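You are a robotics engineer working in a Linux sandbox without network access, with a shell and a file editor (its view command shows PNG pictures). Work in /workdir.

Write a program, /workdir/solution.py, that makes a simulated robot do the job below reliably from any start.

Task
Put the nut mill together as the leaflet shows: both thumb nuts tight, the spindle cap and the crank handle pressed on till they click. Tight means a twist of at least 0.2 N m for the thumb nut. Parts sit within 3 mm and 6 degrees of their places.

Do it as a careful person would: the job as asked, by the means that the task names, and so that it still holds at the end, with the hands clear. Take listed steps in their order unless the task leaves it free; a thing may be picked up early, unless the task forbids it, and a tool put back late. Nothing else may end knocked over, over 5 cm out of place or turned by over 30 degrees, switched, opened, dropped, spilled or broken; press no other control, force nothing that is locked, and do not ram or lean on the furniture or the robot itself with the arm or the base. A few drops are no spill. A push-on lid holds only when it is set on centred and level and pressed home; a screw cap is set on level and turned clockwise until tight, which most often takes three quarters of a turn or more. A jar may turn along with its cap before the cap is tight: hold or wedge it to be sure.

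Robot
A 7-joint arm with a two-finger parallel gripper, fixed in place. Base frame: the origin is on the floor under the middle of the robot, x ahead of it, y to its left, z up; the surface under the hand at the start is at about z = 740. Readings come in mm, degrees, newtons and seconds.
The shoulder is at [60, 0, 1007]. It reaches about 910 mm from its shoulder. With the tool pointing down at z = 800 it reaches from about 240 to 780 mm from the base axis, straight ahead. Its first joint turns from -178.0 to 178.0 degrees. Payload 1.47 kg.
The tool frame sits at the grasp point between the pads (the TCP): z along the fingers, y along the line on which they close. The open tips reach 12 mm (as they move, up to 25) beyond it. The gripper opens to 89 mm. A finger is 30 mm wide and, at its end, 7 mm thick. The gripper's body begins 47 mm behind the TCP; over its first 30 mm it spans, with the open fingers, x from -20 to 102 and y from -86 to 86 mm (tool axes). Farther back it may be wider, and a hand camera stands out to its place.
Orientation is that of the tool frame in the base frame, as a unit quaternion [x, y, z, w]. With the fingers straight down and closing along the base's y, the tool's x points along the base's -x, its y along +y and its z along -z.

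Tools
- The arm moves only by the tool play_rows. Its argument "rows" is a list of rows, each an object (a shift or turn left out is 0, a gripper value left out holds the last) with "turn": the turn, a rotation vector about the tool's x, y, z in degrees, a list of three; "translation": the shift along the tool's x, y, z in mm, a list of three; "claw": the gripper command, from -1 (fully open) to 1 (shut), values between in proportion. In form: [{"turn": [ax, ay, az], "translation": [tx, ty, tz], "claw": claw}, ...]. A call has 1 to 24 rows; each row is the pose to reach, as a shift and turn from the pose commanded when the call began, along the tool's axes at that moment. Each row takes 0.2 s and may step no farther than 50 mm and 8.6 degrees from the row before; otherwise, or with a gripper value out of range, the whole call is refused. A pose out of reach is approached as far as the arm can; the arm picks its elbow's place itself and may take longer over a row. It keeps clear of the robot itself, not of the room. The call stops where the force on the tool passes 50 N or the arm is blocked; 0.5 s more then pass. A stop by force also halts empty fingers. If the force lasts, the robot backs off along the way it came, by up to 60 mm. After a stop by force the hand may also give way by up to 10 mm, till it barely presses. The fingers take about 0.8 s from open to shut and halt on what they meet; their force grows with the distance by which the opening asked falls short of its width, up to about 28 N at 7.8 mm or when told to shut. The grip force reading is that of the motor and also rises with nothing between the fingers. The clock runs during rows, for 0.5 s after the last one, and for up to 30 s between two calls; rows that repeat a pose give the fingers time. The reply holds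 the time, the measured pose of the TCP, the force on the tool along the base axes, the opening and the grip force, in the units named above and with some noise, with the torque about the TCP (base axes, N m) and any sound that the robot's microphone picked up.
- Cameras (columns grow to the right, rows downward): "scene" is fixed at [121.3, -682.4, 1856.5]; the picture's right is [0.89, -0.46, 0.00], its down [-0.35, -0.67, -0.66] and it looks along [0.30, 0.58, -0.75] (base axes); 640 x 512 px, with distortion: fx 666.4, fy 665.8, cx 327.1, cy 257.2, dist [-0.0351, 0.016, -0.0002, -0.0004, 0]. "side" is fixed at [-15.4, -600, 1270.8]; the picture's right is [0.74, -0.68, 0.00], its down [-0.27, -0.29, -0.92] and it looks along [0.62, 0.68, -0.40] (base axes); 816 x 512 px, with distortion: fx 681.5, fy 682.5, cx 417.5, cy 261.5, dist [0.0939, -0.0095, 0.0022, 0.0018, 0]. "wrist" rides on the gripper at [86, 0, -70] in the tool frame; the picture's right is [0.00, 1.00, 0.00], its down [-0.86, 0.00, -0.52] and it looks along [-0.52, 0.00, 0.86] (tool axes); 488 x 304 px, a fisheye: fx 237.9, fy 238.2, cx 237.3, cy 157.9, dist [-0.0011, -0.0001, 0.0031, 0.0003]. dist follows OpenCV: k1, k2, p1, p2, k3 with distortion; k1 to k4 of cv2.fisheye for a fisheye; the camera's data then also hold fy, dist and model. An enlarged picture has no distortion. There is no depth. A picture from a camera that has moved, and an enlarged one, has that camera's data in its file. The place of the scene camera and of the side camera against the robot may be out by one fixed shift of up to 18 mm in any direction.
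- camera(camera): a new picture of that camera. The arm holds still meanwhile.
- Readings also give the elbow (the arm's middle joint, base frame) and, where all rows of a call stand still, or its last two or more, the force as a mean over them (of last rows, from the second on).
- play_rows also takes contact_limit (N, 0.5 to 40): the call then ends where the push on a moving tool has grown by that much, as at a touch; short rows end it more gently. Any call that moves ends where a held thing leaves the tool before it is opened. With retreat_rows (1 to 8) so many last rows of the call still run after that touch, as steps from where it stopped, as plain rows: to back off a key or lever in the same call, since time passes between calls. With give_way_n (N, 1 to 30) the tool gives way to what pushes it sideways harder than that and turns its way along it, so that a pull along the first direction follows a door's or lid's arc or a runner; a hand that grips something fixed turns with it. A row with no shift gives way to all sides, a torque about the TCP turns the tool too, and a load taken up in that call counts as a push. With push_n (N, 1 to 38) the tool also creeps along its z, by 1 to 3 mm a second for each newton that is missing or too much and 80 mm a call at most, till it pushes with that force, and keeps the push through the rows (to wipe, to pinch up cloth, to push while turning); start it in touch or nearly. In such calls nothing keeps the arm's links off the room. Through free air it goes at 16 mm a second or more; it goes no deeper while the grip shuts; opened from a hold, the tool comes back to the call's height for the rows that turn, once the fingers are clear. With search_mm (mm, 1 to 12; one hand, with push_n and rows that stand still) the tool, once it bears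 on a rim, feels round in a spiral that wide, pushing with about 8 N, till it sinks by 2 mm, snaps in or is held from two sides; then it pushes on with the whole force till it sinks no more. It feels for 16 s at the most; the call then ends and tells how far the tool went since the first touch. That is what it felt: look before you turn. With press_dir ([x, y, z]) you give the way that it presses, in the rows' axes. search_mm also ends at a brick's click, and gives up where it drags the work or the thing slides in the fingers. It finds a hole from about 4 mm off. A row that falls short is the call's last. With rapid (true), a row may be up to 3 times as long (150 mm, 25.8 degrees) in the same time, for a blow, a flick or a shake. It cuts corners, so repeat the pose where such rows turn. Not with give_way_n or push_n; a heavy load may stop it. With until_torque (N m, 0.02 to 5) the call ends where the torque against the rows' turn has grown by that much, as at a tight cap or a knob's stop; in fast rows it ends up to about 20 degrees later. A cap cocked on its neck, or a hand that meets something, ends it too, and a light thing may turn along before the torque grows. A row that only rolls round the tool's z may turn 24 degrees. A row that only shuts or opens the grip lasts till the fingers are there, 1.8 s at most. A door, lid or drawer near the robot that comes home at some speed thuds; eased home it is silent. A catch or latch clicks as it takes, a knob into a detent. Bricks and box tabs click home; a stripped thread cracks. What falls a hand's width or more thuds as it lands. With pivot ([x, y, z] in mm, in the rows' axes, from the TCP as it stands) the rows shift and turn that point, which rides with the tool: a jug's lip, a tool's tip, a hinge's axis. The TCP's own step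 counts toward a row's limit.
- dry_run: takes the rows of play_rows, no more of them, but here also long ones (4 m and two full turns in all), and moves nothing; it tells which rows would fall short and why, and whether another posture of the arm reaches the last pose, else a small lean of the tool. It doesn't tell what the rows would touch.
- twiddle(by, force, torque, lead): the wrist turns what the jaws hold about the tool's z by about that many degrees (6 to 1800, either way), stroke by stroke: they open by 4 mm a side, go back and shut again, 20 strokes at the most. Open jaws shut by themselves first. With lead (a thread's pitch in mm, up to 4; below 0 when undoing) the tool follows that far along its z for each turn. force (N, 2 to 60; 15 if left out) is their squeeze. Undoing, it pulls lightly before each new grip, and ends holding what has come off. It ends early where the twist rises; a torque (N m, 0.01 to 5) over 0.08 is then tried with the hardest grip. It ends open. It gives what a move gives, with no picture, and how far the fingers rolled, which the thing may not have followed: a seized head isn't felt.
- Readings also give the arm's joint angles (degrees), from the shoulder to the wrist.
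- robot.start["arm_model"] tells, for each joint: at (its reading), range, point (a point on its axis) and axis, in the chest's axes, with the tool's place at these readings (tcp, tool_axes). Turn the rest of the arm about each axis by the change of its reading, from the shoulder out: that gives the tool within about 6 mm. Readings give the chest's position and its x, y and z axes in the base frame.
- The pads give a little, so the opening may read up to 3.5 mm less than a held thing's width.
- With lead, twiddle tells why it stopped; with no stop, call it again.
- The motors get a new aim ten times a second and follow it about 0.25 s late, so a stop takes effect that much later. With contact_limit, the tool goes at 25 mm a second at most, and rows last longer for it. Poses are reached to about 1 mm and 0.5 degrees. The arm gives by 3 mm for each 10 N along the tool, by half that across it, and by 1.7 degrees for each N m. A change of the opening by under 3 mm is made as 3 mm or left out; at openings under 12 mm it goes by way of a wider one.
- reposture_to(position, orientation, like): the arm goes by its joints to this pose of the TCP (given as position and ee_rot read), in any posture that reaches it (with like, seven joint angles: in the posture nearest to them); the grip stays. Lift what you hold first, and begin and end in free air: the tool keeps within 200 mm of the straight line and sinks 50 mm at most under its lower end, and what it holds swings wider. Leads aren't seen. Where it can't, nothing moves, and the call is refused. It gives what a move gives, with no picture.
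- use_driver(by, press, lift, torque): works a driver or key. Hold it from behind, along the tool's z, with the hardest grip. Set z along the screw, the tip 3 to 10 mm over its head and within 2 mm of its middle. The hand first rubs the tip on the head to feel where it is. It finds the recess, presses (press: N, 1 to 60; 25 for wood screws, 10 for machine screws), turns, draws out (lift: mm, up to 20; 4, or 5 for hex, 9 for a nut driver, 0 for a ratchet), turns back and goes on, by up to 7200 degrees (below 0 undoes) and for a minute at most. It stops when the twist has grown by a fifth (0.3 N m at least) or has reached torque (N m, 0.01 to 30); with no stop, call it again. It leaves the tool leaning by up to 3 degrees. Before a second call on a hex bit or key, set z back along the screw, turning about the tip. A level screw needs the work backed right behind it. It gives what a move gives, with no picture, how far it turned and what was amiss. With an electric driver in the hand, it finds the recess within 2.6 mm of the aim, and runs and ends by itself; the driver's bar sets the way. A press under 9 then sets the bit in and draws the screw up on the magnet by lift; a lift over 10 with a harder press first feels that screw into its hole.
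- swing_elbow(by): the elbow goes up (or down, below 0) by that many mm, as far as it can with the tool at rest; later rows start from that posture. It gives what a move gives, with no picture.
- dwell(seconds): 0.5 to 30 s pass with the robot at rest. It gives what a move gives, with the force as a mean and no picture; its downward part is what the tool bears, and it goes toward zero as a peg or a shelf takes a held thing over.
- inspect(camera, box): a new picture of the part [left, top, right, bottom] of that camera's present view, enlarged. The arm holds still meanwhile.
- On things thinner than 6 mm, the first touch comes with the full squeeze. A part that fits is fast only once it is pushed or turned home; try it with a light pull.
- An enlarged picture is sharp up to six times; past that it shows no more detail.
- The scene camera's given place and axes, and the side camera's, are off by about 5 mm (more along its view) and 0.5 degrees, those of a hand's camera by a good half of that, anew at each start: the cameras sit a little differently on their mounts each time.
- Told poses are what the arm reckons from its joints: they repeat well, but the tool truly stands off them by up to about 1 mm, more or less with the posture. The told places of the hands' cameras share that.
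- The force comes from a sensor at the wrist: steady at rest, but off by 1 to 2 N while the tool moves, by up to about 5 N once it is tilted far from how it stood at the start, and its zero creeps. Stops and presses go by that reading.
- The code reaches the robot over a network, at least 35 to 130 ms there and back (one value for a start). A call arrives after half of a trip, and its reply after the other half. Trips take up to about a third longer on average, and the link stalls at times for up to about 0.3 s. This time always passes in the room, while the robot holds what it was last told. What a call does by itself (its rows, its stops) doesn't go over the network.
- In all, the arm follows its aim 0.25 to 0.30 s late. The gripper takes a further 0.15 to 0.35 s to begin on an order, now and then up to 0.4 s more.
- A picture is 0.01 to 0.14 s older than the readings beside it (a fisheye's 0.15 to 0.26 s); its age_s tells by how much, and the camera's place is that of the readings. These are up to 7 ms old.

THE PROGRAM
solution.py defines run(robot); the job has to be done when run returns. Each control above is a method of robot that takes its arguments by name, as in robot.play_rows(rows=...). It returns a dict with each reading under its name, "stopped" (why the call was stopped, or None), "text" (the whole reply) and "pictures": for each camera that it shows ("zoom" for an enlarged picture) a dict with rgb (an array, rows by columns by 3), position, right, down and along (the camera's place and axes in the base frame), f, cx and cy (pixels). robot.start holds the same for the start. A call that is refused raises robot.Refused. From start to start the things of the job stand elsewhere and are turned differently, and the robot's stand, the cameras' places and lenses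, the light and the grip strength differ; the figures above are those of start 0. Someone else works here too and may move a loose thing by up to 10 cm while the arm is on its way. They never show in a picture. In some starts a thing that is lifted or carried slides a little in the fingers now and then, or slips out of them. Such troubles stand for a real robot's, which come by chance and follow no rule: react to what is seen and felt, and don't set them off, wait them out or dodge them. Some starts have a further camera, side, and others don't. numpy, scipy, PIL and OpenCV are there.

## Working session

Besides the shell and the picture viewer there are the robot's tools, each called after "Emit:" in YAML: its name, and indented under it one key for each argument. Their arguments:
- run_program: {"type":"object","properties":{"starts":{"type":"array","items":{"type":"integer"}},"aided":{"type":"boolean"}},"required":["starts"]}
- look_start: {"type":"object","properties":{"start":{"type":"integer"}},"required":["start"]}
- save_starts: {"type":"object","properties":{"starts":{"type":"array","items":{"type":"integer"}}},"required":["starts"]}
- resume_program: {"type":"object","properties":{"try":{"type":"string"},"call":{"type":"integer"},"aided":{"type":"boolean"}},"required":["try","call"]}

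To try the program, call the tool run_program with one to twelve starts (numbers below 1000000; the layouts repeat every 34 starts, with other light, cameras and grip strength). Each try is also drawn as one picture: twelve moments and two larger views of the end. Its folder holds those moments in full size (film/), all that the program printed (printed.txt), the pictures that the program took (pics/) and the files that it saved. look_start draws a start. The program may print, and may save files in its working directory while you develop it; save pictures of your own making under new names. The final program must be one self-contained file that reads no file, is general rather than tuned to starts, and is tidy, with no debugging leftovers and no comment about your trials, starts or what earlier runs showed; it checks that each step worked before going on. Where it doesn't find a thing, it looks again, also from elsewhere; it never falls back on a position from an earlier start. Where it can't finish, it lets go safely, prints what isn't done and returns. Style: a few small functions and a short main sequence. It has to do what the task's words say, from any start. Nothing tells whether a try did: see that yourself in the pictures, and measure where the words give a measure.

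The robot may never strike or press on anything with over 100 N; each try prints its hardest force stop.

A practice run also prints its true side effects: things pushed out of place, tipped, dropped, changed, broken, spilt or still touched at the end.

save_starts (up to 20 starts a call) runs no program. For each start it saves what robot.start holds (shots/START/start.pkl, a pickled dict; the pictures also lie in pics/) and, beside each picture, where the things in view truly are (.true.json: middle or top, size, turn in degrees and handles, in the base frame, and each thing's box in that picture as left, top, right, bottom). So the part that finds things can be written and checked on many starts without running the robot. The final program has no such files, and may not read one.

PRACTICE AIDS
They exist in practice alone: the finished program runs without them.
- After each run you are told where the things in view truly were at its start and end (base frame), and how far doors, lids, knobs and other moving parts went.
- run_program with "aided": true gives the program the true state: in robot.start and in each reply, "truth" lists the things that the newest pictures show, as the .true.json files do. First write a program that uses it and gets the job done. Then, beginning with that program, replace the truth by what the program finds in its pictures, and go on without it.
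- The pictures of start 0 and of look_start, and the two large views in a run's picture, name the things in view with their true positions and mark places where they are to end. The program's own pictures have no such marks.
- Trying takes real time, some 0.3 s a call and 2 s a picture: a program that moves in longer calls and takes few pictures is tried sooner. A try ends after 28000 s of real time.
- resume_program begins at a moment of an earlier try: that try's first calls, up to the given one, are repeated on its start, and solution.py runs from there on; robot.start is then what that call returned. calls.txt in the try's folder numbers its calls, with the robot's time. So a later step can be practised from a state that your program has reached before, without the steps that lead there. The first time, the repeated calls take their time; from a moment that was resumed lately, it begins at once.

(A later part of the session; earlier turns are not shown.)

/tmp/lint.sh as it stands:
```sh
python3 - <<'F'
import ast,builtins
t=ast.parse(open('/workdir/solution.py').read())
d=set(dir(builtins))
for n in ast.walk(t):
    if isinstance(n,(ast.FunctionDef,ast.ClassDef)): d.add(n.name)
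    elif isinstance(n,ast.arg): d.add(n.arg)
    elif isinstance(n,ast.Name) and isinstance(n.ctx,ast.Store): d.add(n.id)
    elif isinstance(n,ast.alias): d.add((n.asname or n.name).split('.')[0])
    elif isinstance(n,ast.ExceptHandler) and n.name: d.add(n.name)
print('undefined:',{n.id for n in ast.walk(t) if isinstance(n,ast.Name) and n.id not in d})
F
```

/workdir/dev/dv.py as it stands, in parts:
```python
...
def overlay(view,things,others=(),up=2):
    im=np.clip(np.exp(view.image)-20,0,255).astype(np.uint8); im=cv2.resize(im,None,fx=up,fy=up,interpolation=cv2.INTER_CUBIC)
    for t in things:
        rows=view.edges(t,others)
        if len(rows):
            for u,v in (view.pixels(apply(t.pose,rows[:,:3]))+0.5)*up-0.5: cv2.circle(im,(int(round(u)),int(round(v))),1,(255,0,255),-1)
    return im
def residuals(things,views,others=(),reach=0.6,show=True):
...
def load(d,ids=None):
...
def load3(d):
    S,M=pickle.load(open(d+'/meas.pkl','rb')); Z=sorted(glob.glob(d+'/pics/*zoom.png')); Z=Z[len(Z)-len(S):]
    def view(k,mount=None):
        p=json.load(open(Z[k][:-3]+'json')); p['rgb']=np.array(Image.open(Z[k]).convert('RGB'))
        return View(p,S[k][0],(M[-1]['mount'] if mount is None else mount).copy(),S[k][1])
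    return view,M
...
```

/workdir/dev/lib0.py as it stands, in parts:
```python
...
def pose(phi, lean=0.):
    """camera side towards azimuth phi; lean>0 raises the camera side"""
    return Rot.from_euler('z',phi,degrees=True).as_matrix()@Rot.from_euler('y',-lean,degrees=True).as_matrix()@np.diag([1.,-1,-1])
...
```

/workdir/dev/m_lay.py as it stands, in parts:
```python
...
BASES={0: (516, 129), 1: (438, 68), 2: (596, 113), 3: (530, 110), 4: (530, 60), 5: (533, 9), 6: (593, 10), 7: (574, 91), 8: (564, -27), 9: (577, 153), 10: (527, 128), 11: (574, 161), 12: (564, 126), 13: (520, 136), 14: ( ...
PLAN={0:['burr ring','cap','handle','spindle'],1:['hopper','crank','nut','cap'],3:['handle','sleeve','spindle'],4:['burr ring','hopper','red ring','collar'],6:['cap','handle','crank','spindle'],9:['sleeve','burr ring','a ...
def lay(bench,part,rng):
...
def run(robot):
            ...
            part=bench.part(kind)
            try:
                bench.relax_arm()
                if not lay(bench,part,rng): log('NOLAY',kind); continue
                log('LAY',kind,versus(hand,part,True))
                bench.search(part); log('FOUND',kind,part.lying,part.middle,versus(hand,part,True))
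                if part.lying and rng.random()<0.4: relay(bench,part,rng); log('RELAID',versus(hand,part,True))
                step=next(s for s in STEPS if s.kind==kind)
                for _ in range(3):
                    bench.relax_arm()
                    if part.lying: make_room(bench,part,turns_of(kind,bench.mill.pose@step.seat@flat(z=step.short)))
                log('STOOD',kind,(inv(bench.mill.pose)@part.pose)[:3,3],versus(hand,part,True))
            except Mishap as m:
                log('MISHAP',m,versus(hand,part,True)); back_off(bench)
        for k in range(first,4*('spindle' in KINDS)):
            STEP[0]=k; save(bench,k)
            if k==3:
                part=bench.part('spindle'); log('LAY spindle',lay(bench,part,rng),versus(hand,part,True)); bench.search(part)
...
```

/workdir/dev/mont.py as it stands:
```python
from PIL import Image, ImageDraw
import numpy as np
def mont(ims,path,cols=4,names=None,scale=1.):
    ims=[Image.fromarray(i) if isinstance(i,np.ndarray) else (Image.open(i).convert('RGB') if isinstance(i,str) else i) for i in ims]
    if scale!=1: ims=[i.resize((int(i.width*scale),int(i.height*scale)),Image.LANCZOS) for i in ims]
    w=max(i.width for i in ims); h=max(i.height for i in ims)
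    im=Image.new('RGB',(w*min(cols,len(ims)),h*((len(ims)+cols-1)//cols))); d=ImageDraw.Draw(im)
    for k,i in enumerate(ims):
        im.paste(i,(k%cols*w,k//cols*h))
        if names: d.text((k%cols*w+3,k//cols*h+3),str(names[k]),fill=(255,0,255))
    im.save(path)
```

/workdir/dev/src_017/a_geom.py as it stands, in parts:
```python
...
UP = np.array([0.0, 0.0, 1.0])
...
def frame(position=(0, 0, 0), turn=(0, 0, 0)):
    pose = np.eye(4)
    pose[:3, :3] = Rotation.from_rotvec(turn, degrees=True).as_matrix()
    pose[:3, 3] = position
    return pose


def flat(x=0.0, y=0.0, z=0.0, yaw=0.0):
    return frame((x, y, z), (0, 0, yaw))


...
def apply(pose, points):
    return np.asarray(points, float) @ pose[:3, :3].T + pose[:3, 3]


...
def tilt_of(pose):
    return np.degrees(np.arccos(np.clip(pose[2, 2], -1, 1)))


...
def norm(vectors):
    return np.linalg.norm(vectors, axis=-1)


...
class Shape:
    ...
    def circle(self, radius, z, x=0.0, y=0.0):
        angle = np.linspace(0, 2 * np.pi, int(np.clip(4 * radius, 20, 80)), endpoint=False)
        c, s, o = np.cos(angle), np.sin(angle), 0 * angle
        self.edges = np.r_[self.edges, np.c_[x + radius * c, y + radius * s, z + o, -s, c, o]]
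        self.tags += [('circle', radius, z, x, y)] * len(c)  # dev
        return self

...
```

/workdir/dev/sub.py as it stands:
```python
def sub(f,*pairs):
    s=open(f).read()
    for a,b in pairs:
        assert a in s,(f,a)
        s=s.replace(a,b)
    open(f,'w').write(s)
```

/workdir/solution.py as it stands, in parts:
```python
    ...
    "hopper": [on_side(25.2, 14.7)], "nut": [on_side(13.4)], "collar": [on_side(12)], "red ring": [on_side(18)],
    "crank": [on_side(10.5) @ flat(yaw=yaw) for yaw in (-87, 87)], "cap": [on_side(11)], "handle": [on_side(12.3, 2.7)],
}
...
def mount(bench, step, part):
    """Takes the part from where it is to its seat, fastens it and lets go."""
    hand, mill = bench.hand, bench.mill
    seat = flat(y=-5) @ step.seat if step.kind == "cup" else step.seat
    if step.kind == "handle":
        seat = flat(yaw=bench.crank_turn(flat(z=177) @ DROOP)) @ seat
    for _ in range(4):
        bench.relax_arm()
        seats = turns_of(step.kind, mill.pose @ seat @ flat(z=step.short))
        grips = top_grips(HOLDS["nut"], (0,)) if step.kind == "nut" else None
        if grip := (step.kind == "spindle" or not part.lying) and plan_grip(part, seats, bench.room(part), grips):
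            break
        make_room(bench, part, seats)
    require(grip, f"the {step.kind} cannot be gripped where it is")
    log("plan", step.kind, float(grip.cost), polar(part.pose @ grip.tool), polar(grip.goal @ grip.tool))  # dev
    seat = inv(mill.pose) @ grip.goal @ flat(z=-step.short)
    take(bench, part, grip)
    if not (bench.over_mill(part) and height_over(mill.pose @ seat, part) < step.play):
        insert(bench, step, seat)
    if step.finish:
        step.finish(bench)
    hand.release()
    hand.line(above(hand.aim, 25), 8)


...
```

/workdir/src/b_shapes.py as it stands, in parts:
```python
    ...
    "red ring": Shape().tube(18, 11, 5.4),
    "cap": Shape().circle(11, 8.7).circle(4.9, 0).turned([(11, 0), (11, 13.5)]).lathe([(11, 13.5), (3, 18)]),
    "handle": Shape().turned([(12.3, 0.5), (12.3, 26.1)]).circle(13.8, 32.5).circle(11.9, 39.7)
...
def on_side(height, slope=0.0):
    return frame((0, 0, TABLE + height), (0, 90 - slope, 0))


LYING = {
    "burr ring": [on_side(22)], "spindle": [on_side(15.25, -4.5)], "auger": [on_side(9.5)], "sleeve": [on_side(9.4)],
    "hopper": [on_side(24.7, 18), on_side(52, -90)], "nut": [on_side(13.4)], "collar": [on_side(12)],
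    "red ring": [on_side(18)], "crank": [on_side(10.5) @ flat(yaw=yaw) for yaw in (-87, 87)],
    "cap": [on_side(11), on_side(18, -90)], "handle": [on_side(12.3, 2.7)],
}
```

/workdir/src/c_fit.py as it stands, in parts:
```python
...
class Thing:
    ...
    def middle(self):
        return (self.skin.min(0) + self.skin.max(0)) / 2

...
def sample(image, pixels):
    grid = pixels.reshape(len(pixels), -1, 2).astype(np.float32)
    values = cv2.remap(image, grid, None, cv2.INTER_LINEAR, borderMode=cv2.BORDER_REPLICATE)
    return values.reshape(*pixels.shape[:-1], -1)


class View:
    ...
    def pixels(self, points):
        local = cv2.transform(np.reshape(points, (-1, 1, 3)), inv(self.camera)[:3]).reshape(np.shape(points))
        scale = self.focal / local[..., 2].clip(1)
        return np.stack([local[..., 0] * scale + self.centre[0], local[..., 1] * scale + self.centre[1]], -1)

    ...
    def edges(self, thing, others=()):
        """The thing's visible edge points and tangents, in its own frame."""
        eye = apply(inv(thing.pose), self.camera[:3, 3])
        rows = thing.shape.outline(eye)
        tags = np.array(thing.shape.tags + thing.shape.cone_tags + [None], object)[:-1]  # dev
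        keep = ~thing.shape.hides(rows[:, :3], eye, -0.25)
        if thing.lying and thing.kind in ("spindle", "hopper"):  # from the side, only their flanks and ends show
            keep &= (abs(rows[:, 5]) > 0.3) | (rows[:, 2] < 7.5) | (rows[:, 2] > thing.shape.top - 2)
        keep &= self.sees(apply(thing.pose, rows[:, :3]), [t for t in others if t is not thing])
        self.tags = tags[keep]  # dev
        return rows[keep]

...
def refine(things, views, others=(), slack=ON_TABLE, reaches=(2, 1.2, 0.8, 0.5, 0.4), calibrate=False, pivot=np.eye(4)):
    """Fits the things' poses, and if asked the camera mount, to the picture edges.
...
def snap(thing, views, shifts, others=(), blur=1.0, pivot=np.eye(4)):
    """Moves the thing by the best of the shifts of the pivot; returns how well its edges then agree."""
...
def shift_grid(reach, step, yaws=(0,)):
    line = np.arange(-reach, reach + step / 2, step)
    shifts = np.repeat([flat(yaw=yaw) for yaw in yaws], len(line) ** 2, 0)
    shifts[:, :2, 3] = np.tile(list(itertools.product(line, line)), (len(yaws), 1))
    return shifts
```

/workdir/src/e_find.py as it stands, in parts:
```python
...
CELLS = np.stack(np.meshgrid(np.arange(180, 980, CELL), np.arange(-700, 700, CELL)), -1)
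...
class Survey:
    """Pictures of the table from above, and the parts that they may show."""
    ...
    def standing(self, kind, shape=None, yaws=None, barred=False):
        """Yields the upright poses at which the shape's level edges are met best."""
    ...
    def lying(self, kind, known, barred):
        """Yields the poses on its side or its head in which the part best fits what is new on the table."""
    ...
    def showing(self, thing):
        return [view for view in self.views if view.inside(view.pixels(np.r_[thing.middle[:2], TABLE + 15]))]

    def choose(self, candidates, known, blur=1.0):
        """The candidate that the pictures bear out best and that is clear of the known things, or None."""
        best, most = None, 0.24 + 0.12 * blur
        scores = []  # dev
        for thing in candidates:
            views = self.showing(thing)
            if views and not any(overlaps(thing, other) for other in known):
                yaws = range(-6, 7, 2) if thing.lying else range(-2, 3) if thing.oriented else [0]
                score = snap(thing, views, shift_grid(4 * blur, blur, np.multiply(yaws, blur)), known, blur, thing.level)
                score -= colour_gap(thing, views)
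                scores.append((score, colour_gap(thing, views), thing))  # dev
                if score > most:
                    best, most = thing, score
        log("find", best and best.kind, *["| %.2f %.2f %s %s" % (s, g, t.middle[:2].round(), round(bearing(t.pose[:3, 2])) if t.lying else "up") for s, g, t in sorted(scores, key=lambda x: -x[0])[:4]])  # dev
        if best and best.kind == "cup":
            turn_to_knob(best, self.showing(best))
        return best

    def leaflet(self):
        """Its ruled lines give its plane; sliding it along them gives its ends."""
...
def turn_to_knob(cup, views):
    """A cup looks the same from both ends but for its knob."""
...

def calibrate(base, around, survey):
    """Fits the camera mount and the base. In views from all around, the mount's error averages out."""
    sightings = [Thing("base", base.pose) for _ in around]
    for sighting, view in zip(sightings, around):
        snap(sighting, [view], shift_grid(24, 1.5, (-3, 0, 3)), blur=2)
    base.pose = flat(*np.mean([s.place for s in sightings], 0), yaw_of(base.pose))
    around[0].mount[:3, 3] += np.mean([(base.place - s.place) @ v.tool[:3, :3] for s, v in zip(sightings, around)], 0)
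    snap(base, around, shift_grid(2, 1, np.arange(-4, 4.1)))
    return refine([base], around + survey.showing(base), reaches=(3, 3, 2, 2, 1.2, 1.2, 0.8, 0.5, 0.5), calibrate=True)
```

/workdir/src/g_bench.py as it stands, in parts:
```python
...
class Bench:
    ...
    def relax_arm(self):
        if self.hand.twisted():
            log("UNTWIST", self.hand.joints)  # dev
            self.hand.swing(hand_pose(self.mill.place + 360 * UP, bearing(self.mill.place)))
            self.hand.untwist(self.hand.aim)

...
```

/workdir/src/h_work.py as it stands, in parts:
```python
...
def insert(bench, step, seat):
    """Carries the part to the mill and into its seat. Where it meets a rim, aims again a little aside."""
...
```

```bash
cd /workdir; cat > dev/t_x.py <<'E'
from dv import *
ims=[]
for d,n,xy in (('runs/021_start1',147,(510,-84)),('runs/021_start6',50,(459,-103))):
    view,M=load3(d); V=[view(n-2),view(n-1)]
    t=Thing('cap',flat(*xy)@LYING['cap'][1]); snap(t,V,shift_grid(3,.5),pivot=t.level); refine([t],V,pivot=t.level)
    residuals([t],V,reach=1); ims+=[overlay(V[0],[t],up=1)]
view,M=load3('runs/021_start0')
ms=[m for m in M if m['kind']=='cap' and tilt_of(m['after'])>80 and not m['load'] and m['score']>.6]
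for m in ms[1:3]+ms[4:6]:
    v=view(m['shot']); t=Thing('cap',m['after']); refine([t],[v],pivot=t.level); residuals([t],[v],reach=1)
ims.append(overlay(v,[t],up=1))
mont(ims,'/tmp/a.png',cols=3)
E
python3 dev/t_x.py
```

```text
('cap', ('circle', 11, 8.7, 0.0, 0.0)) n 49 w 0.93 dr -0.16 dz -0.89 mad 0.16
('cap', ('circle', 4.9, 0, 0.0, 0.0)) n 40 w 0.99 dr 0.10 dz -0.03 mad 0.12
('cap', ('circle', 11, 0, 0.0, 0.0)) n 88 w 0.96 dr -0.02 dz -1.55 mad 0.17
('cap', ('circle', 11, 13.5, 0.0, 0.0)) n 45 w 0.93 dr -0.36 dz -0.68 mad 0.21
('cap', ('cone', 0.0, 0.0, 11, 0, 11, 13.5)) n 36 w 0.91 dr -0.19 dz -0.00 mad 0.14
('cap', ('circle', 11, 8.7, 0.0, 0.0)) n 50 w 0.98 dr -0.02 dz -0.49 mad 0.08
('cap', ('circle', 4.9, 0, 0.0, 0.0)) n 40 w 0.99 dr 0.34 dz -1.40 mad 0.07
('cap', ('circle', 11, 0, 0.0, 0.0)) n 88 w 0.99 dr -0.08 dz -1.42 mad 0.08
('cap', ('circle', 11, 13.5, 0.0, 0.0)) n 46 w 0.98 dr -0.20 dz -0.82 mad 0.08
('cap', ('cone', 0.0, 0.0, 11, 0, 11, 13.5)) n 36 w 0.98 dr -0.11 dz -0.00 mad 0.10
('cap', ('circle', 11, 8.7, 0.0, 0.0)) n 24 w 1.00 dr 0.02 dz 0.00 mad 0.06
('cap', ('circle', 4.9, 0, 0.0, 0.0)) n 20 w 0.99 dr 0.32 dz 0.10 mad 0.06
('cap', ('circle', 11, 0, 0.0, 0.0)) n 44 w 0.96 dr -0.00 dz 0.09 mad 0.07
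('cap', ('circle', 11, 13.5, 0.0, 0.0)) n 24 w 1.00 dr -0.07 dz -0.13 mad 0.02
('cap', ('cone', 0.0, 0.0, 11, 0, 11, 13.5)) n 18 w 0.99 dr -0.07 dz 0.00 mad 0.02
('cap', ('circle', 11, 8.7, 0.0, 0.0)) n 23 w 1.00 dr 0.06 dz -0.13 mad 0.03
('cap', ('circle', 4.9, 0, 0.0, 0.0)) n 20 w 0.98 dr 0.40 dz 0.16 mad 0.02
('cap', ('circle', 11, 0, 0.0, 0.0)) n 44 w 0.97 dr -0.03 dz 0.13 mad 0.03
('cap', ('circle', 11, 13.5, 0.0, 0.0)) n 23 w 1.00 dr -0.07 dz -0.13 mad 0.02
('cap', ('cone', 0.0, 0.0, 11, 0, 11, 13.5)) n 18 w 1.00 dr -0.05 dz -0.00 mad 0.01
('cap', ('circle', 11, 8.7, 0.0, 0.0)) n 24 w 1.00 dr 0.00 dz -0.00 mad 0.05
('cap', ('circle', 4.9, 0, 0.0, 0.0)) n 20 w 0.99 dr 0.30 dz 0.11 mad 0.05
('cap', ('circle', 11, 0, 0.0, 0.0)) n 44 w 0.90 dr 0.01 dz 0.09 mad 0.11
('cap', ('circle', 11, 13.5, 0.0, 0.0)) n 24 w 0.99 dr -0.06 dz -0.11 mad 0.03
('cap', ('cone', 0.0, 0.0, 11, 0, 11, 13.5)) n 18 w 0.99 dr -0.06 dz 0.00 mad 0.02
('cap', ('circle', 11, 8.7, 0.0, 0.0)) n 23 w 1.00 dr 0.05 dz -0.13 mad 0.04
('cap', ('circle', 4.9, 0, 0.0, 0.0)) n 20 w 0.99 dr 0.40 dz 0.15 mad 0.01
('cap', ('circle', 11, 0, 0.0, 0.0)) n 44 w 0.93 dr -0.00 dz 0.15 mad 0.04
('cap', ('circle', 11, 13.5, 0.0, 0.0)) n 23 w 0.99 dr -0.04 dz -0.15 mad 0.03
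('cap', ('cone', 0.0, 0.0, 11, 0, 11, 13.5)) n 18 w 1.00 dr -0.03 dz 0.00 mad 0.01
```

View /tmp/a.png

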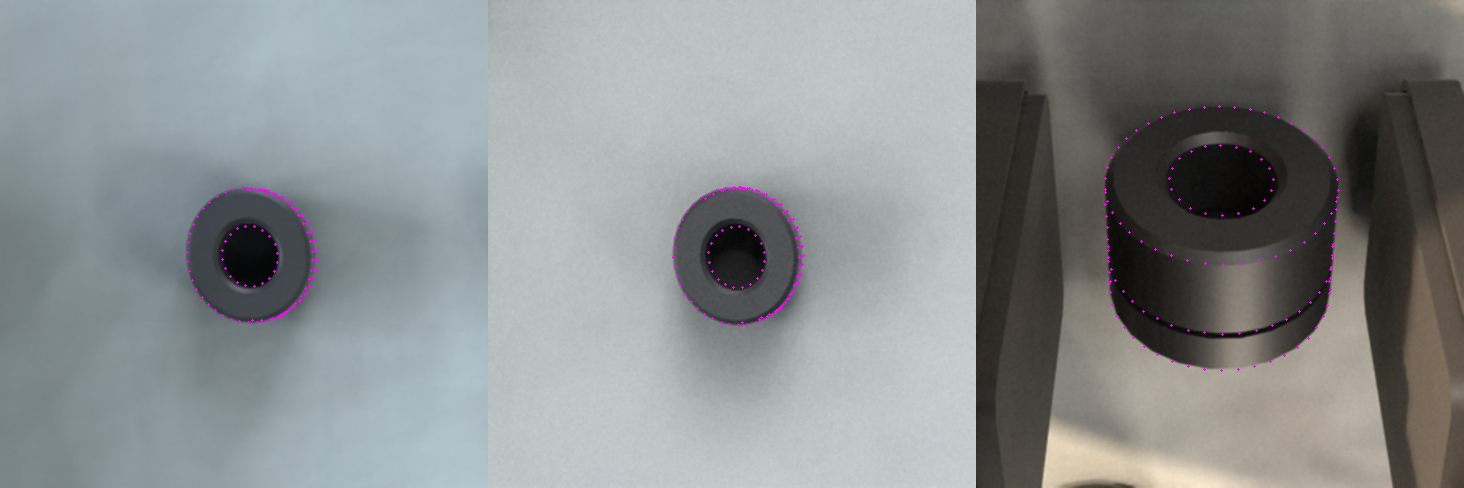

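```bash
cd /workdir; cat > dev/t_x.py <<'E'
from dv import *
def hollow(t,views):
    ring=np.array([apply(flat(yaw=a),(1,0,0)) for a in range(0,360,30)])
    inner,outer=(np.array([np.median(sample(v.image,v.pixels(t.middle+8*UP+r*ring))) for v in views]) for r in (2.5,8))
    return outer-inner
for d,n,xy in (('runs/021_start1',147,(510,-84)),('runs/021_start6',50,(459,-103))):
    view,M=load3(d); 
    for V in ([view(n-2),view(n-1)],[view(k) for k in range(n-10,n-2)]):
        t=Thing('cap',flat(*xy)@LYING['cap'][1]); V=Survey(V).showing(t); snap(t,V,shift_grid(3,.5),pivot=t.level); print('inv',hollow(t,V))
for d in sorted(glob.glob('runs/017_*')):
    view,M=load3(d); m=next(m for m in M if m['kind']=='cap' and m['score']>.4)
    t=Thing('cap',m['after']); V=Survey([view(k) for k in range(32)]).showing(t)
    print(d,hollow(t,[view(m['shot'])]),hollow(t,V))
E
python3 dev/t_x.py
```

```text
inv [1.14 1.23]
inv [1.4  1.38 1.34 1.32]
inv [0.91 0.77]
inv [0.89 1.04 0.84 0.91]
runs/017_start10 [0.09] [ 0.2   0.08 -0.01  0.09  0.09  0.04]
runs/017_start11 [0.1] [ 0.07 -0.01 -0.03 -0.08  0.06  0.1  -0.07  0.1 ]
runs/017_start12 [-0.04] [ 0.07 -0.14 -0.09  0.05  0.02  0.2 ]
runs/017_start13 [0.06] [ 0.06 -0.01 -0.04 -0.02  0.27  0.3 ]
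runs/017_start14 [0.07] [ 0.26 -0.04 -0.03  0.06  0.07 -0.16]Traceback (most recent call last):
  File "/workdir/dev/t_x.py", line 11, in <module>
    view,M=load3(d); m=next(m for m in M if m['kind']=='cap' and m['score']>.4)
                       ~~~~^^^^^^^^^^^^^^^^^^^^^^^^^^^^^^^^^^^^^^^^^^^^^^^^^^^^
StopIteration
```

```bash
cd /workdir; python3 - <<'E'
import sys; sys.path.insert(0,'dev')
from sub import sub
sub('src/b_shapes.py',('.circle(4.9, 0)','.circle(5.2, 0)'),('"cap": [on_side(11), on_side(18, -90)]','"cap": [on_side(11)]'))
sub('src/e_find.py',('''            turn_to_knob(best, self.showing(best))
''','''            turn_to_knob(best, self.showing(best))
        if best and best.kind == "cap" and abs(best.pose[2, 2]) > 0.7:
            turn_to_bore(best, self.showing(best))
'''),
('''def calibrate(''','''def turn_to_bore(cap, views):
    """A cap on its head has the outline of an upright one, but a dark middle."""
    ring = np.array([apply(flat(yaw=yaw), (1, 0, 0)) for yaw in range(0, 360, 30)])
    inner, outer = (np.median([sample(v.image, v.pixels(cap.middle + 8 * UP + r * ring)) for v in views]) for r in (2.5, 8))
    if (outer - inner > 0.5) != cap.lying:
        cap.pose = cap.pose @ frame(cap.shape.top * UP, (180, 0, 0))


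def calibrate('''))
sub('dev/m_lay.py',("PLAN={0:['burr ring','cap','handle','spindle'],1:['hopper','crank','nut','cap'],3:['handle','sleeve','spindle'],4:['burr ring','hopper','red ring','collar'],6:['cap','handle','crank','spindle'],9:['sleeve','burr ring','auger','hopper']}",
"PLAN={1:['crank','cap','handle'],4:['cap','hopper','crank'],6:['cap','crank','hopper'],9:['crank','hopper','cap']}"),
("for _ in range(3):\n                    bench.relax_arm()","for _ in range(4):\n                    bench.relax_arm()"))
E
cat > dev/t_x.py <<'E'
from dv import *
import time
import dv; dv.log=print
XY={('0',69):(596,2),('0',98):(591,6),('1',84):(731,118),('1',147):(510,-84),('6',50):(459,-103),('6',64):(627,-170)}
for d in sorted(glob.glob('runs/021_*')):
    view,M=load3(d); F=pickle.load(open(d+'/finds.pkl','rb'))
    for n,kind,known,_,cands,found in F:
        if (d[-1],n) not in XY: continue
        print(d,n,kind); barred=norm(CELLS-XY[d[-1],n])>100
        K=[Thing(k,p) for k,p in known]; m=32 if kind=='crank' else 8
        S=Survey([view(k) for k in range(n-2-m,n-2)]); t0=time.time()
        C=list(S.standing(kind,barred=barred))+list(S.lying(kind,K,barred)); f=S.choose(C,K)
        f=Survey([view(n-2),view(n-1)]).choose(C,K,0.5); print('   ->',f and round(tilt_of(f.pose)),round(time.time()-t0))
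E
python3 dev/t_x.py;  bash dev/build.sh dev/common.py dev/m_lay.py; bash dev/lint.sh
```

```text
runs/021_start0 69 cap
find cap | 0.69 0.00 [596.   2.] up | 0.40 0.00 [596.   2.] -120 | 0.40 0.00 [596.   2.] -120 | 0.34 0.00 [596.   2.] -113
find cap | 0.55 0.00 [596.   1.] up | 0.50 0.00 [596.   2.] -120 | 0.50 0.00 [596.   2.] -120 | 0.44 0.00 [596.   2.] -116
   -> 0 13
runs/021_start0 98 handle
find None | 0.35 0.00 [591.   6.] -118 | 0.35 0.00 [591.   6.] -118 | 0.35 0.00 [591.   6.] -118 | 0.35 0.00 [591.   6.] -118
find handle | 0.46 0.00 [591.   6.] -119 | 0.46 0.00 [591.   6.] -119 | 0.46 0.00 [591.   6.] -119 | 0.46 0.00 [591.   6.] -119
   -> 87 25
runs/021_start1 84 crank
find crank | 0.45 0.00 [730. 117.] -96 | 0.45 0.00 [730. 117.] -96 | 0.43 0.00 [731. 118.] -97 | 0.30 0.00 [730. 119.] -93
find crank | 0.34 0.00 [730. 117.] -97 | 0.33 0.00 [730. 117.] -97 | 0.33 0.00 [730. 117.] -97 | 0.31 0.00 [730. 117.] -96
   -> 90 66
runs/021_start1 147 cap
find cap | 0.80 0.00 [510. -84.] up | 0.26 0.00 [510. -80.] 89 | 0.26 0.00 [510. -80.] 89 | 0.26 0.00 [510. -87.] -104
find cap | 0.84 0.00 [510. -84.] -89 | 0.25 0.00 [513. -90.] -168 | 0.16 0.02 [491. -80.] 170 | 0.16 0.00 [510. -79.] 83
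   -> 180 15
runs/021_start6 50 cap
find cap | 0.82 0.00 [ 459. -103.] up | 0.25 0.00 [ 457. -102.] 160 | 0.25 0.00 [ 457. -102.] 163 | 0.24 0.00 [458. -99.] 106
find cap | 0.91 0.00 [ 459. -103.] -90 | 0.21 0.00 [ 461. -103.] -173 | 0.19 0.00 [ 461. -104.] 162 | 0.16 0.00 [458. -99.] 107
   -> 180 13
runs/021_start6 64 handle
find handle | 0.38 0.00 [ 626. -170.] -178 | 0.38 0.00 [ 626. -170.] -178 | 0.38 0.00 [ 626. -170.] -178 | 0.33 0.00 [ 627. -170.] -173
find handle | 0.40 0.00 [ 626. -170.] -178 | 0.40 0.00 [ 626. -170.] -178 | 0.40 0.00 [ 626. -170.] -178 | 0.37 0.00 [ 626. -170.] -176
   -> 87 25
undefined: set()
```

```bash
cd /workdir; python3 - <<'E'
import sys; sys.path.insert(0,'dev')
from sub import sub
sub('src/c_fit.py',('thing.kind in ("spindle", "hopper"):  # from the side, only their flanks and ends show','thing.kind in ("spindle", "hopper", "handle", "cap"):  # from the side, only flanks and ends show'))
E
sed -i "s/^XY=.*/XY={('0',69):(596,2),('1',147):(510,-84)}/" dev/t_x.py; python3 dev/t_x.py;  bash dev/build.sh dev/common.py dev/m_lay.py; bash dev/lint.sh
```

```text
runs/021_start0 69 cap
find cap | 0.69 0.00 [596.   2.] up | 0.64 0.00 [597.   3.] -120 | 0.64 0.00 [597.   3.] -120 | 0.54 0.00 [597.   3.] -127
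find cap | 0.64 0.00 [596.   3.] -121 | 0.64 0.00 [596.   3.] -121 | 0.58 0.00 [596.   2.] -124 | 0.58 0.00 [596.   2.] -124
   -> 90 12
runs/021_start1 147 cap
find cap | 0.80 0.00 [510. -84.] up | 0.48 0.00 [512. -83.] -169 | 0.47 0.00 [512. -84.] 180 | 0.46 0.00 [513. -84.] 173
find cap | 0.87 0.00 [510. -84.] -88 | 0.51 0.00 [513. -84.] 175 | 0.51 0.00 [513. -84.] 175 | 0.50 0.00 [512. -84.] -178
   -> 180 11
undefined: set()
```

Emit:
run_program:
  starts: [1,4,6,9]
  aided: true

```text
start 1: the program ran to its end; ended at 462 s after 259 calls; force stops 0; side effects: none; picture: runs/022_start1/film.png
truly, at the start (base frame, mm): nut mill base middle [438.0, 68.0, 825.0], turned 107.0 degrees; meal cup middle [648.0, 264.0, 764.0], turned -82.0 degrees; mill deck middle [785.0, 252.0, 750.0], turned -83.0 degrees; burr ring middle [619.0, -122.0, 754.0], turned 4.0 degrees; burr spindle middle [819.0, 133.0, 813.0], turned -87.0 degrees; feed auger middle [501.0, -212.0, 756.0], turned -140.0 degrees; copper hopper middle [751.0, -184.0, 766.0], turned -86.0 degrees; spacer sleeve middle [826.0, 28.0, 777.0], turned -99.0 degrees; spacer sleeve middle [751.0, -116.0, 777.0], turned -84.0 degrees; mill bridge middle [738.0, 19.0, 744.0], turned 93.0 degrees; blue thrust collar middle [684.0, -87.0, 746.0], turned -73.0 degrees; red setting ring middle [592.0, -197.0, 745.0], turned -143.0 degrees; mill crank middle [494.0, -79.0, 756.0], turned -61.0 degrees; thumb nut middle [513.0, 229.0, 747.0], turned 50.0 degrees; thumb nut middle [563.0, 79.0, 747.0], turned -73.0 degrees; spindle cap middle [565.0, -17.0, 749.0], turned 170.0 degrees
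truly, at the end (base frame, mm): nut mill base middle [438.0, 68.0, 825.0], turned 107.0 degrees; meal cup middle [648.0, 264.0, 764.0], turned -82.0 degrees; mill deck middle [785.0, 252.0, 750.0], turned -83.0 degrees; burr ring middle [619.0, -122.0, 754.0], turned 4.0 degrees; burr spindle middle [819.0, 133.0, 813.0], turned -87.0 degrees; feed auger middle [501.0, -212.0, 756.0], turned -140.0 degrees; copper hopper middle [751.0, -184.0, 766.0], turned -86.0 degrees; spacer sleeve middle [826.0, 28.0, 777.0], turned -99.0 degrees; spacer sleeve middle [751.0, -116.0, 777.0], turned -84.0 degrees; mill bridge middle [738.0, 19.0, 744.0], turned 93.0 degrees; blue thrust collar middle [684.0, -87.0, 746.0], turned -73.0 degrees; red setting ring middle [592.0, -197.0, 745.0], turned -143.0 degrees; mill crank middle [573.0, 209.0, 749.0], turned 68.0 degrees; thumb nut middle [513.0, 229.0, 747.0], turned 50.0 degrees; thumb nut middle [563.0, 79.0, 747.0], turned -73.0 degrees; spindle cap middle [528.0, -61.0, 751.0], turned -153.0 degrees
DONE

start 4: the program ran to its end; ended at 119 s after 74 calls; force stops 0; side effects: none; picture: runs/022_start4/film.png
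truly, at the start (base frame, mm): nut mill base middle [530.0, 60.0, 825.0], turned -90.0 degrees; meal cup middle [345.0, 183.0, 764.0], turned -33.0 degrees; mill deck middle [664.0, 256.0, 750.0], turned -100.0 degrees; burr ring middle [374.0, -23.0, 754.0], turned 45.0 degrees; burr spindle middle [715.0, 89.0, 813.0], turned -90.0 degrees; feed auger middle [677.0, -121.0, 756.0], turned 55.0 degrees; copper hopper middle [731.0, -224.0, 766.0], turned -127.0 degrees; spacer sleeve middle [692.0, -33.0, 777.0], turned -78.0 degrees; spacer sleeve middle [736.0, -121.0, 777.0], turned -71.0 degrees; mill bridge middle [651.0, 73.0, 744.0], turned -93.0 degrees; blue thrust collar middle [449.0, -212.0, 746.0], turned 92.0 degrees; red setting ring middle [291.0, -185.0, 745.0], turned -60.0 degrees; mill crank middle [614.0, -178.0, 756.0], turned -1.0 degrees; thumb nut middle [500.0, 250.0, 747.0], turned -51.0 degrees; thumb nut middle [565.0, -46.0, 747.0], turned 149.0 degrees; spindle cap middle [491.0, -243.0, 749.0], turned -22.0 degrees
truly, at the end (base frame, mm): nut mill base middle [530.0, 60.0, 825.0], turned -90.0 degrees; meal cup middle [345.0, 183.0, 764.0], turned -33.0 degrees; mill deck middle [664.0, 256.0, 750.0], turned -100.0 degrees; burr ring middle [374.0, -23.0, 754.0], turned 45.0 degrees; burr spindle middle [715.0, 89.0, 813.0], turned -90.0 degrees; feed auger middle [677.0, -121.0, 756.0], turned 55.0 degrees; copper hopper middle [699.0, -205.0, 773.0], turned -125.0 degrees; spacer sleeve middle [692.0, -33.0, 777.0], turned -78.0 degrees; spacer sleeve middle [736.0, -121.0, 777.0], turned -71.0 degrees; mill bridge middle [651.0, 73.0, 744.0], turned -93.0 degrees; blue thrust collar middle [449.0, -212.0, 746.0], turned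 92.0 degrees; red setting ring middle [291.0, -185.0, 745.0], turned -60.0 degrees; mill crank middle [614.0, -178.0, 756.0], turned -1.0 degrees; thumb nut middle [500.0, 250.0, 747.0], turned -51.0 degrees; thumb nut middle [565.0, -46.0, 747.0], turned 149.0 degrees; spindle cap middle [491.0, -243.0, 749.0], turned -22.0 degrees
DONE

start 6: the program ran to its end; ended at 315 s after 165 calls; force stops 0; side effects: none; picture: runs/022_start6/film.png
truly, at the start (base frame, mm): nut mill base middle [593.0, 10.0, 825.0], turned -97.0 degrees; meal cup middle [575.0, 258.0, 764.0], turned -91.0 degrees; mill deck middle [738.0, 246.0, 750.0], turned -98.0 degrees; burr ring middle [700.0, -121.0, 754.0], turned 103.0 degrees; burr spindle middle [668.0, 135.0, 813.0], turned -127.0 degrees; feed auger middle [619.0, -107.0, 756.0], turned -162.0 degrees; copper hopper middle [784.0, -219.0, 766.0], turned -150.0 degrees; spacer sleeve middle [779.0, -6.0, 777.0], turned -72.0 degrees; spacer sleeve middle [696.0, -34.0, 777.0], turned -73.0 degrees; mill bridge middle [758.0, 98.0, 744.0], turned -71.0 degrees; blue thrust collar middle [461.0, 149.0, 746.0], turned -179.0 degrees; red setting ring middle [491.0, -207.0, 745.0], turned -174.0 degrees; mill crank middle [470.0, 5.0, 756.0], turned -57.0 degrees; thumb nut middle [390.0, 110.0, 747.0], turned 11.0 degrees; thumb nut middle [571.0, 125.0, 747.0], turned 152.0 degrees; spindle cap middle [587.0, -190.0, 749.0], turned -35.0 degrees
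truly, at the end (base frame, mm): nut mill base middle [593.0, 10.0, 825.0], turned -97.0 degrees; meal cup middle [575.0, 258.0, 764.0], turned -91.0 degrees; mill deck middle [738.0, 246.0, 750.0], turned -98.0 degrees; burr ring middle [700.0, -121.0, 754.0], turned 103.0 degrees; burr spindle middle [668.0, 135.0, 813.0], turned -127.0 degrees; feed auger middle [619.0, -107.0, 756.0], turned -162.0 degrees; copper hopper middle [495.0, -113.0, 766.0], turned -76.0 degrees; spacer sleeve middle [779.0, -6.0, 777.0], turned -72.0 degrees; spacer sleeve middle [696.0, -34.0, 777.0], turned -73.0 degrees; mill bridge middle [758.0, 98.0, 744.0], turned -71.0 degrees; blue thrust collar middle [461.0, 149.0, 746.0], turned -179.0 degrees; red setting ring middle [491.0, -207.0, 745.0], turned -174.0 degrees; mill crank middle [478.0, 90.0, 756.0], turned -120.0 degrees; thumb nut middle [390.0, 110.0, 747.0], turned 11.0 degrees; thumb nut middle [571.0, 125.0, 747.0], turned 152.0 degrees; spindle cap middle [643.0, -126.0, 749.0], turned -24.0 degrees
DONE

start 9: the program ran to its end; ended at 476 s after 262 calls; force stops 0; side effects: none; picture: runs/022_start9/film.png
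truly, at the start (base frame, mm): nut mill base middle [577.0, 153.0, 825.0], turned -89.0 degrees; meal cup middle [575.0, 365.0, 764.0], turned -85.0 degrees; mill deck middle [723.0, 357.0, 750.0], turned -93.0 degrees; burr ring middle [541.0, 270.0, 754.0], turned -109.0 degrees; burr spindle middle [764.0, 222.0, 813.0], turned -94.0 degrees; feed auger middle [458.0, 57.0, 756.0], turned -109.0 degrees; copper hopper middle [578.0, -32.0, 766.0], turned 116.0 degrees; spacer sleeve middle [778.0, 121.0, 777.0], turned -74.0 degrees; spacer sleeve middle [690.0, -50.0, 777.0], turned -57.0 degrees; mill bridge middle [725.0, 99.0, 744.0], turned -84.0 degrees; blue thrust collar middle [665.0, 45.0, 746.0], turned 60.0 degrees; red setting ring middle [673.0, -130.0, 745.0], turned -37.0 degrees; mill crank middle [439.0, 129.0, 756.0], turned -31.0 degrees; thumb nut middle [477.0, 297.0, 747.0], turned -60.0 degrees; thumb nut middle [695.0, 207.0, 747.0], turned 37.0 degrees; spindle cap middle [385.0, 60.0, 749.0], turned -19.0 degrees
truly, at the end (base frame, mm): nut mill base middle [577.0, 153.0, 825.0], turned -89.0 degrees; meal cup middle [575.0, 365.0, 764.0], turned -85.0 degrees; mill deck middle [723.0, 357.0, 750.0], turned -93.0 degrees; burr ring middle [541.0, 270.0, 754.0], turned -109.0 degrees; burr spindle middle [764.0, 222.0, 813.0], turned -94.0 degrees; feed auger middle [458.0, 57.0, 756.0], turned -109.0 degrees; copper hopper middle [562.0, 4.0, 766.0], turned 34.0 degrees; spacer sleeve middle [778.0, 121.0, 777.0], turned -74.0 degrees; spacer sleeve middle [690.0, -50.0, 777.0], turned -57.0 degrees; mill bridge middle [725.0, 99.0, 744.0], turned -84.0 degrees; blue thrust collar middle [665.0, 45.0, 746.0], turned 60.0 degrees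; red setting ring middle [673.0, -130.0, 745.0], turned -37.0 degrees; mill crank middle [474.0, 119.0, 756.0], turned 120.0 degrees; thumb nut middle [477.0, 297.0, 747.0], turned -60.0 degrees; thumb nut middle [695.0, 207.0, 747.0], turned 37.0 degrees; spindle cap middle [462.0, 217.0, 749.0], turned -164.0 degrees
DONE
```

```bash
cd /workdir; for n in 1 4 6 9; do echo == $n; grep -E "LAY|FOUND|STOOD|MISHAP|END|RELAID|regrip|FAILED" runs/022_start$n/log.txt | cut -c1-170; done; sed -n '/LAY crank/,/STOOD\|MISHAP/p' runs/022_start1/log.txt | cut -c1-170 | head -40
```

```text
== 1
[79] LAY crank TRUE [  69.9 -149.7   -4. ] tilt 90 yaw -39.0
[150] FOUND crank True [581.15 206.   750.5 ] TRUE [  69.9 -149.7   -4. ] tilt 90 yaw -39.0
[151] MISHAP the crank cannot be gripped where it is TRUE [  69.9 -149.7   -4. ] tilt 90 yaw -39.0
[170] LAY cap TRUE [-149.7  -48.4   -4. ] tilt 90 yaw 100.0
[188] FOUND cap True [529.5  -61.31 751.  ] TRUE [-149.7  -48.4   -4. ] tilt 90 yaw 100.0
[188] regrip cap 1.77 [ -6.42 531.82 766.7   33.42   0.  ] [ -9.39 503.81 766.7  -23.61   0.  ]
[197] MISHAP the cap has moved TRUE [-149.7  -48.4   -4. ] tilt 90 yaw 100.0
[219] LAY handle 
[237] FOUND handle True [639.51  53.99 753.83] 
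[237] regrip handle 4.09 [  3.73 633.96 768.03  58.27  55.  ] [   5.18  646.99  775.09 -110.18  -32.3 ]
[259] STOOD handle [ -60.07 -200.19   -0.  ] 
== 4
[60] NOLAY cap
[72] MISHAP the part has slipped out of the fingers TRUE [265. 169. -18.] tilt 72 yaw -35.0
[74] NOLAY crank
== 6
[66] MISHAP the cap has moved TRUE [128.9  66.2   0. ] tilt 0 yaw 73.0
[86] LAY crank TRUE [ -95.5 -111.1    0. ] tilt 0 yaw -23.0
[104] FOUND crank False [478.39  90.67 756.5 ] TRUE [ -95.5 -111.1    0. ] tilt 0 yaw -23.0
[107] STOOD crank [ -94.93 -111.96   -0.  ] TRUE [ -95.5 -111.1    0. ] tilt 0 yaw -23.0
[126] LAY hopper TRUE [  28.  -121.5  -12. ] tilt 72 yaw 156.0
[144] FOUND hopper True [464.5   -5.   778.44] TRUE [  28.  -121.5  -12. ] tilt 72 yaw 156.0
[144] regrip hopper 3.45 [ -2.92 457.75 784.17  62.92  55.  ] [-13.04 509.95 793.38 -61.96 -17.  ]
[165] STOOD hopper [135.12 -81.92  -0.  ] TRUE [134.  -82.3   0. ] tilt 0 yaw 21.0
== 9
[79] LAY crank TRUE [ 60.8 -87.7   0. ] tilt 0 yaw -151.0
[97] FOUND crank False [473.39 120.33 756.5 ] TRUE [ 60.8 -87.7   0. ] tilt 0 yaw -151.0
[98] STOOD crank [ 59.65 -88.76  -0.  ] TRUE [ 60.8 -87.7   0. ] tilt 0 yaw -151.0
[116] LAY hopper TRUE [186.9  47.7 -20. ] tilt 72 yaw -88.0
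[134] FOUND hopper True [623.7  -28.25 778.44] TRUE [186.9  47.7 -20. ] tilt 72 yaw -88.0
[156] RELAID TRUE [146.4 -37.6 -25. ] tilt 72 yaw 107.0
[156] regrip hopper 3.65 [ -0.57 568.06 784.8  -41.43 -35.  ] [  0.41 556.97 795.67  -0.41  37.  ]
[178] STOOD hopper [148.33 -20.91  -0.  ] TRUE [148.7 -17.6   0. ] tilt 0 yaw 123.0
[196] LAY cap TRUE [ -92.5 -142.4   -4. ] tilt 90 yaw -28.0
[214] FOUND cap True [431.45 244.09 751.  ] TRUE [ -92.5 -142.4   -4. ] tilt 90 yaw -28.0
[214] regrip cap 5.46 [ 29.29 496.79 766.68 123.71   0.  ] [ -5.21 628.8  766.68  38.21   0.  ]
[238] regrip cap 10.41 [  -5.85  619.94  770.68 -141.15  -35.  ] [ 27.01 497.21 760.32 -57.01  55.  ]
[262] STOOD cap [ -66.05 -115.7    -0.  ] TRUE [ -66.  -113.9    0. ] tilt 0 yaw -75.0
[79] LAY crank TRUE [  69.9 -149.7   -4. ] tilt 90 yaw -39.0
[92] find crank | 0.36 0.02 [587. 206.] 163 | 0.35 0.00 [584. 202.] 159 | 0.35 0.00 [587. 202.] 173 | 0.35 0.02 [585. 203.] 164
[96] find None | 0.28 0.07 [581. 207.] 157 | 0.25 0.02 [585. 202.] 163 | 0.25 0.02 [585. 202.] 163 | 0.23 0.03 [585. 202.] 162
[145] find crank | 0.46 0.00 [581. 207.] 157 | 0.36 0.00 [583. 210.] 158 | 0.34 0.00 [587. 203.] up | 0.33 0.01 [584. 205.] 151
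[149] find crank | 0.33 0.04 [581. 206.] 157 | 0.24 0.11 [584. 213.] 157 | 0.22 0.03 [556. 146.] -22 | 0.22 0.00 [589. 199.] 167
[150] FOUND crank True [581.15 206.   750.5 ] TRUE [  69.9 -149.7   -4. ] tilt 90 yaw -39.0
[151] MISHAP the crank cannot be gripped where it is TRUE [  69.9 -149.7   -4. ] tilt 90 yaw -39.0
```

```bash
cd /workdir; sed -n '/regrip cap/,/MISHAP/p' runs/022_start1/log.txt | cut -c1-170 | head; python3 - <<'E'
import sys,glob; sys.path.insert(0,'/workdir/dev')
from mont import *
mont(sorted(glob.glob('/workdir/runs/022_start1/o19*cap*'))+sorted(glob.glob('/workdir/runs/022_start1/pics/14[89]_zoom.png')),'/tmp/a.png',cols=4,scale=.8)
E
```

```text
[188] regrip cap 1.77 [ -6.42 531.82 766.7   33.42   0.  ] [ -9.39 503.81 766.7  -23.61   0.  ]
[190]    see cap 0.67 0.76 d [-0.13 -0.35  0.  ] turn [-0.38 -0.   -0.  ] err [ 1.2 -0.1 -0. ] t90
[192]    see cap 0.58 0.79 d [ 0.04 -0.13 -0.  ] turn [ 1.09 -0.   -0.  ] err [ 1.3  0.2 -0. ] t90
[195]       feel False left [-0.08  0.16  0.3 ] f [-0.15 -0.35  0.24] 30.00
[196]    see cap 0.37 0.96 d [-0.07 -0.64 -0.  ] turn [-1.16 -0.    0.  ] err [ 0.8  0.6 -0. ] t90
[197] MISHAP the cap has moved TRUE [-149.7  -48.4   -4. ] tilt 90 yaw 100.0
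```

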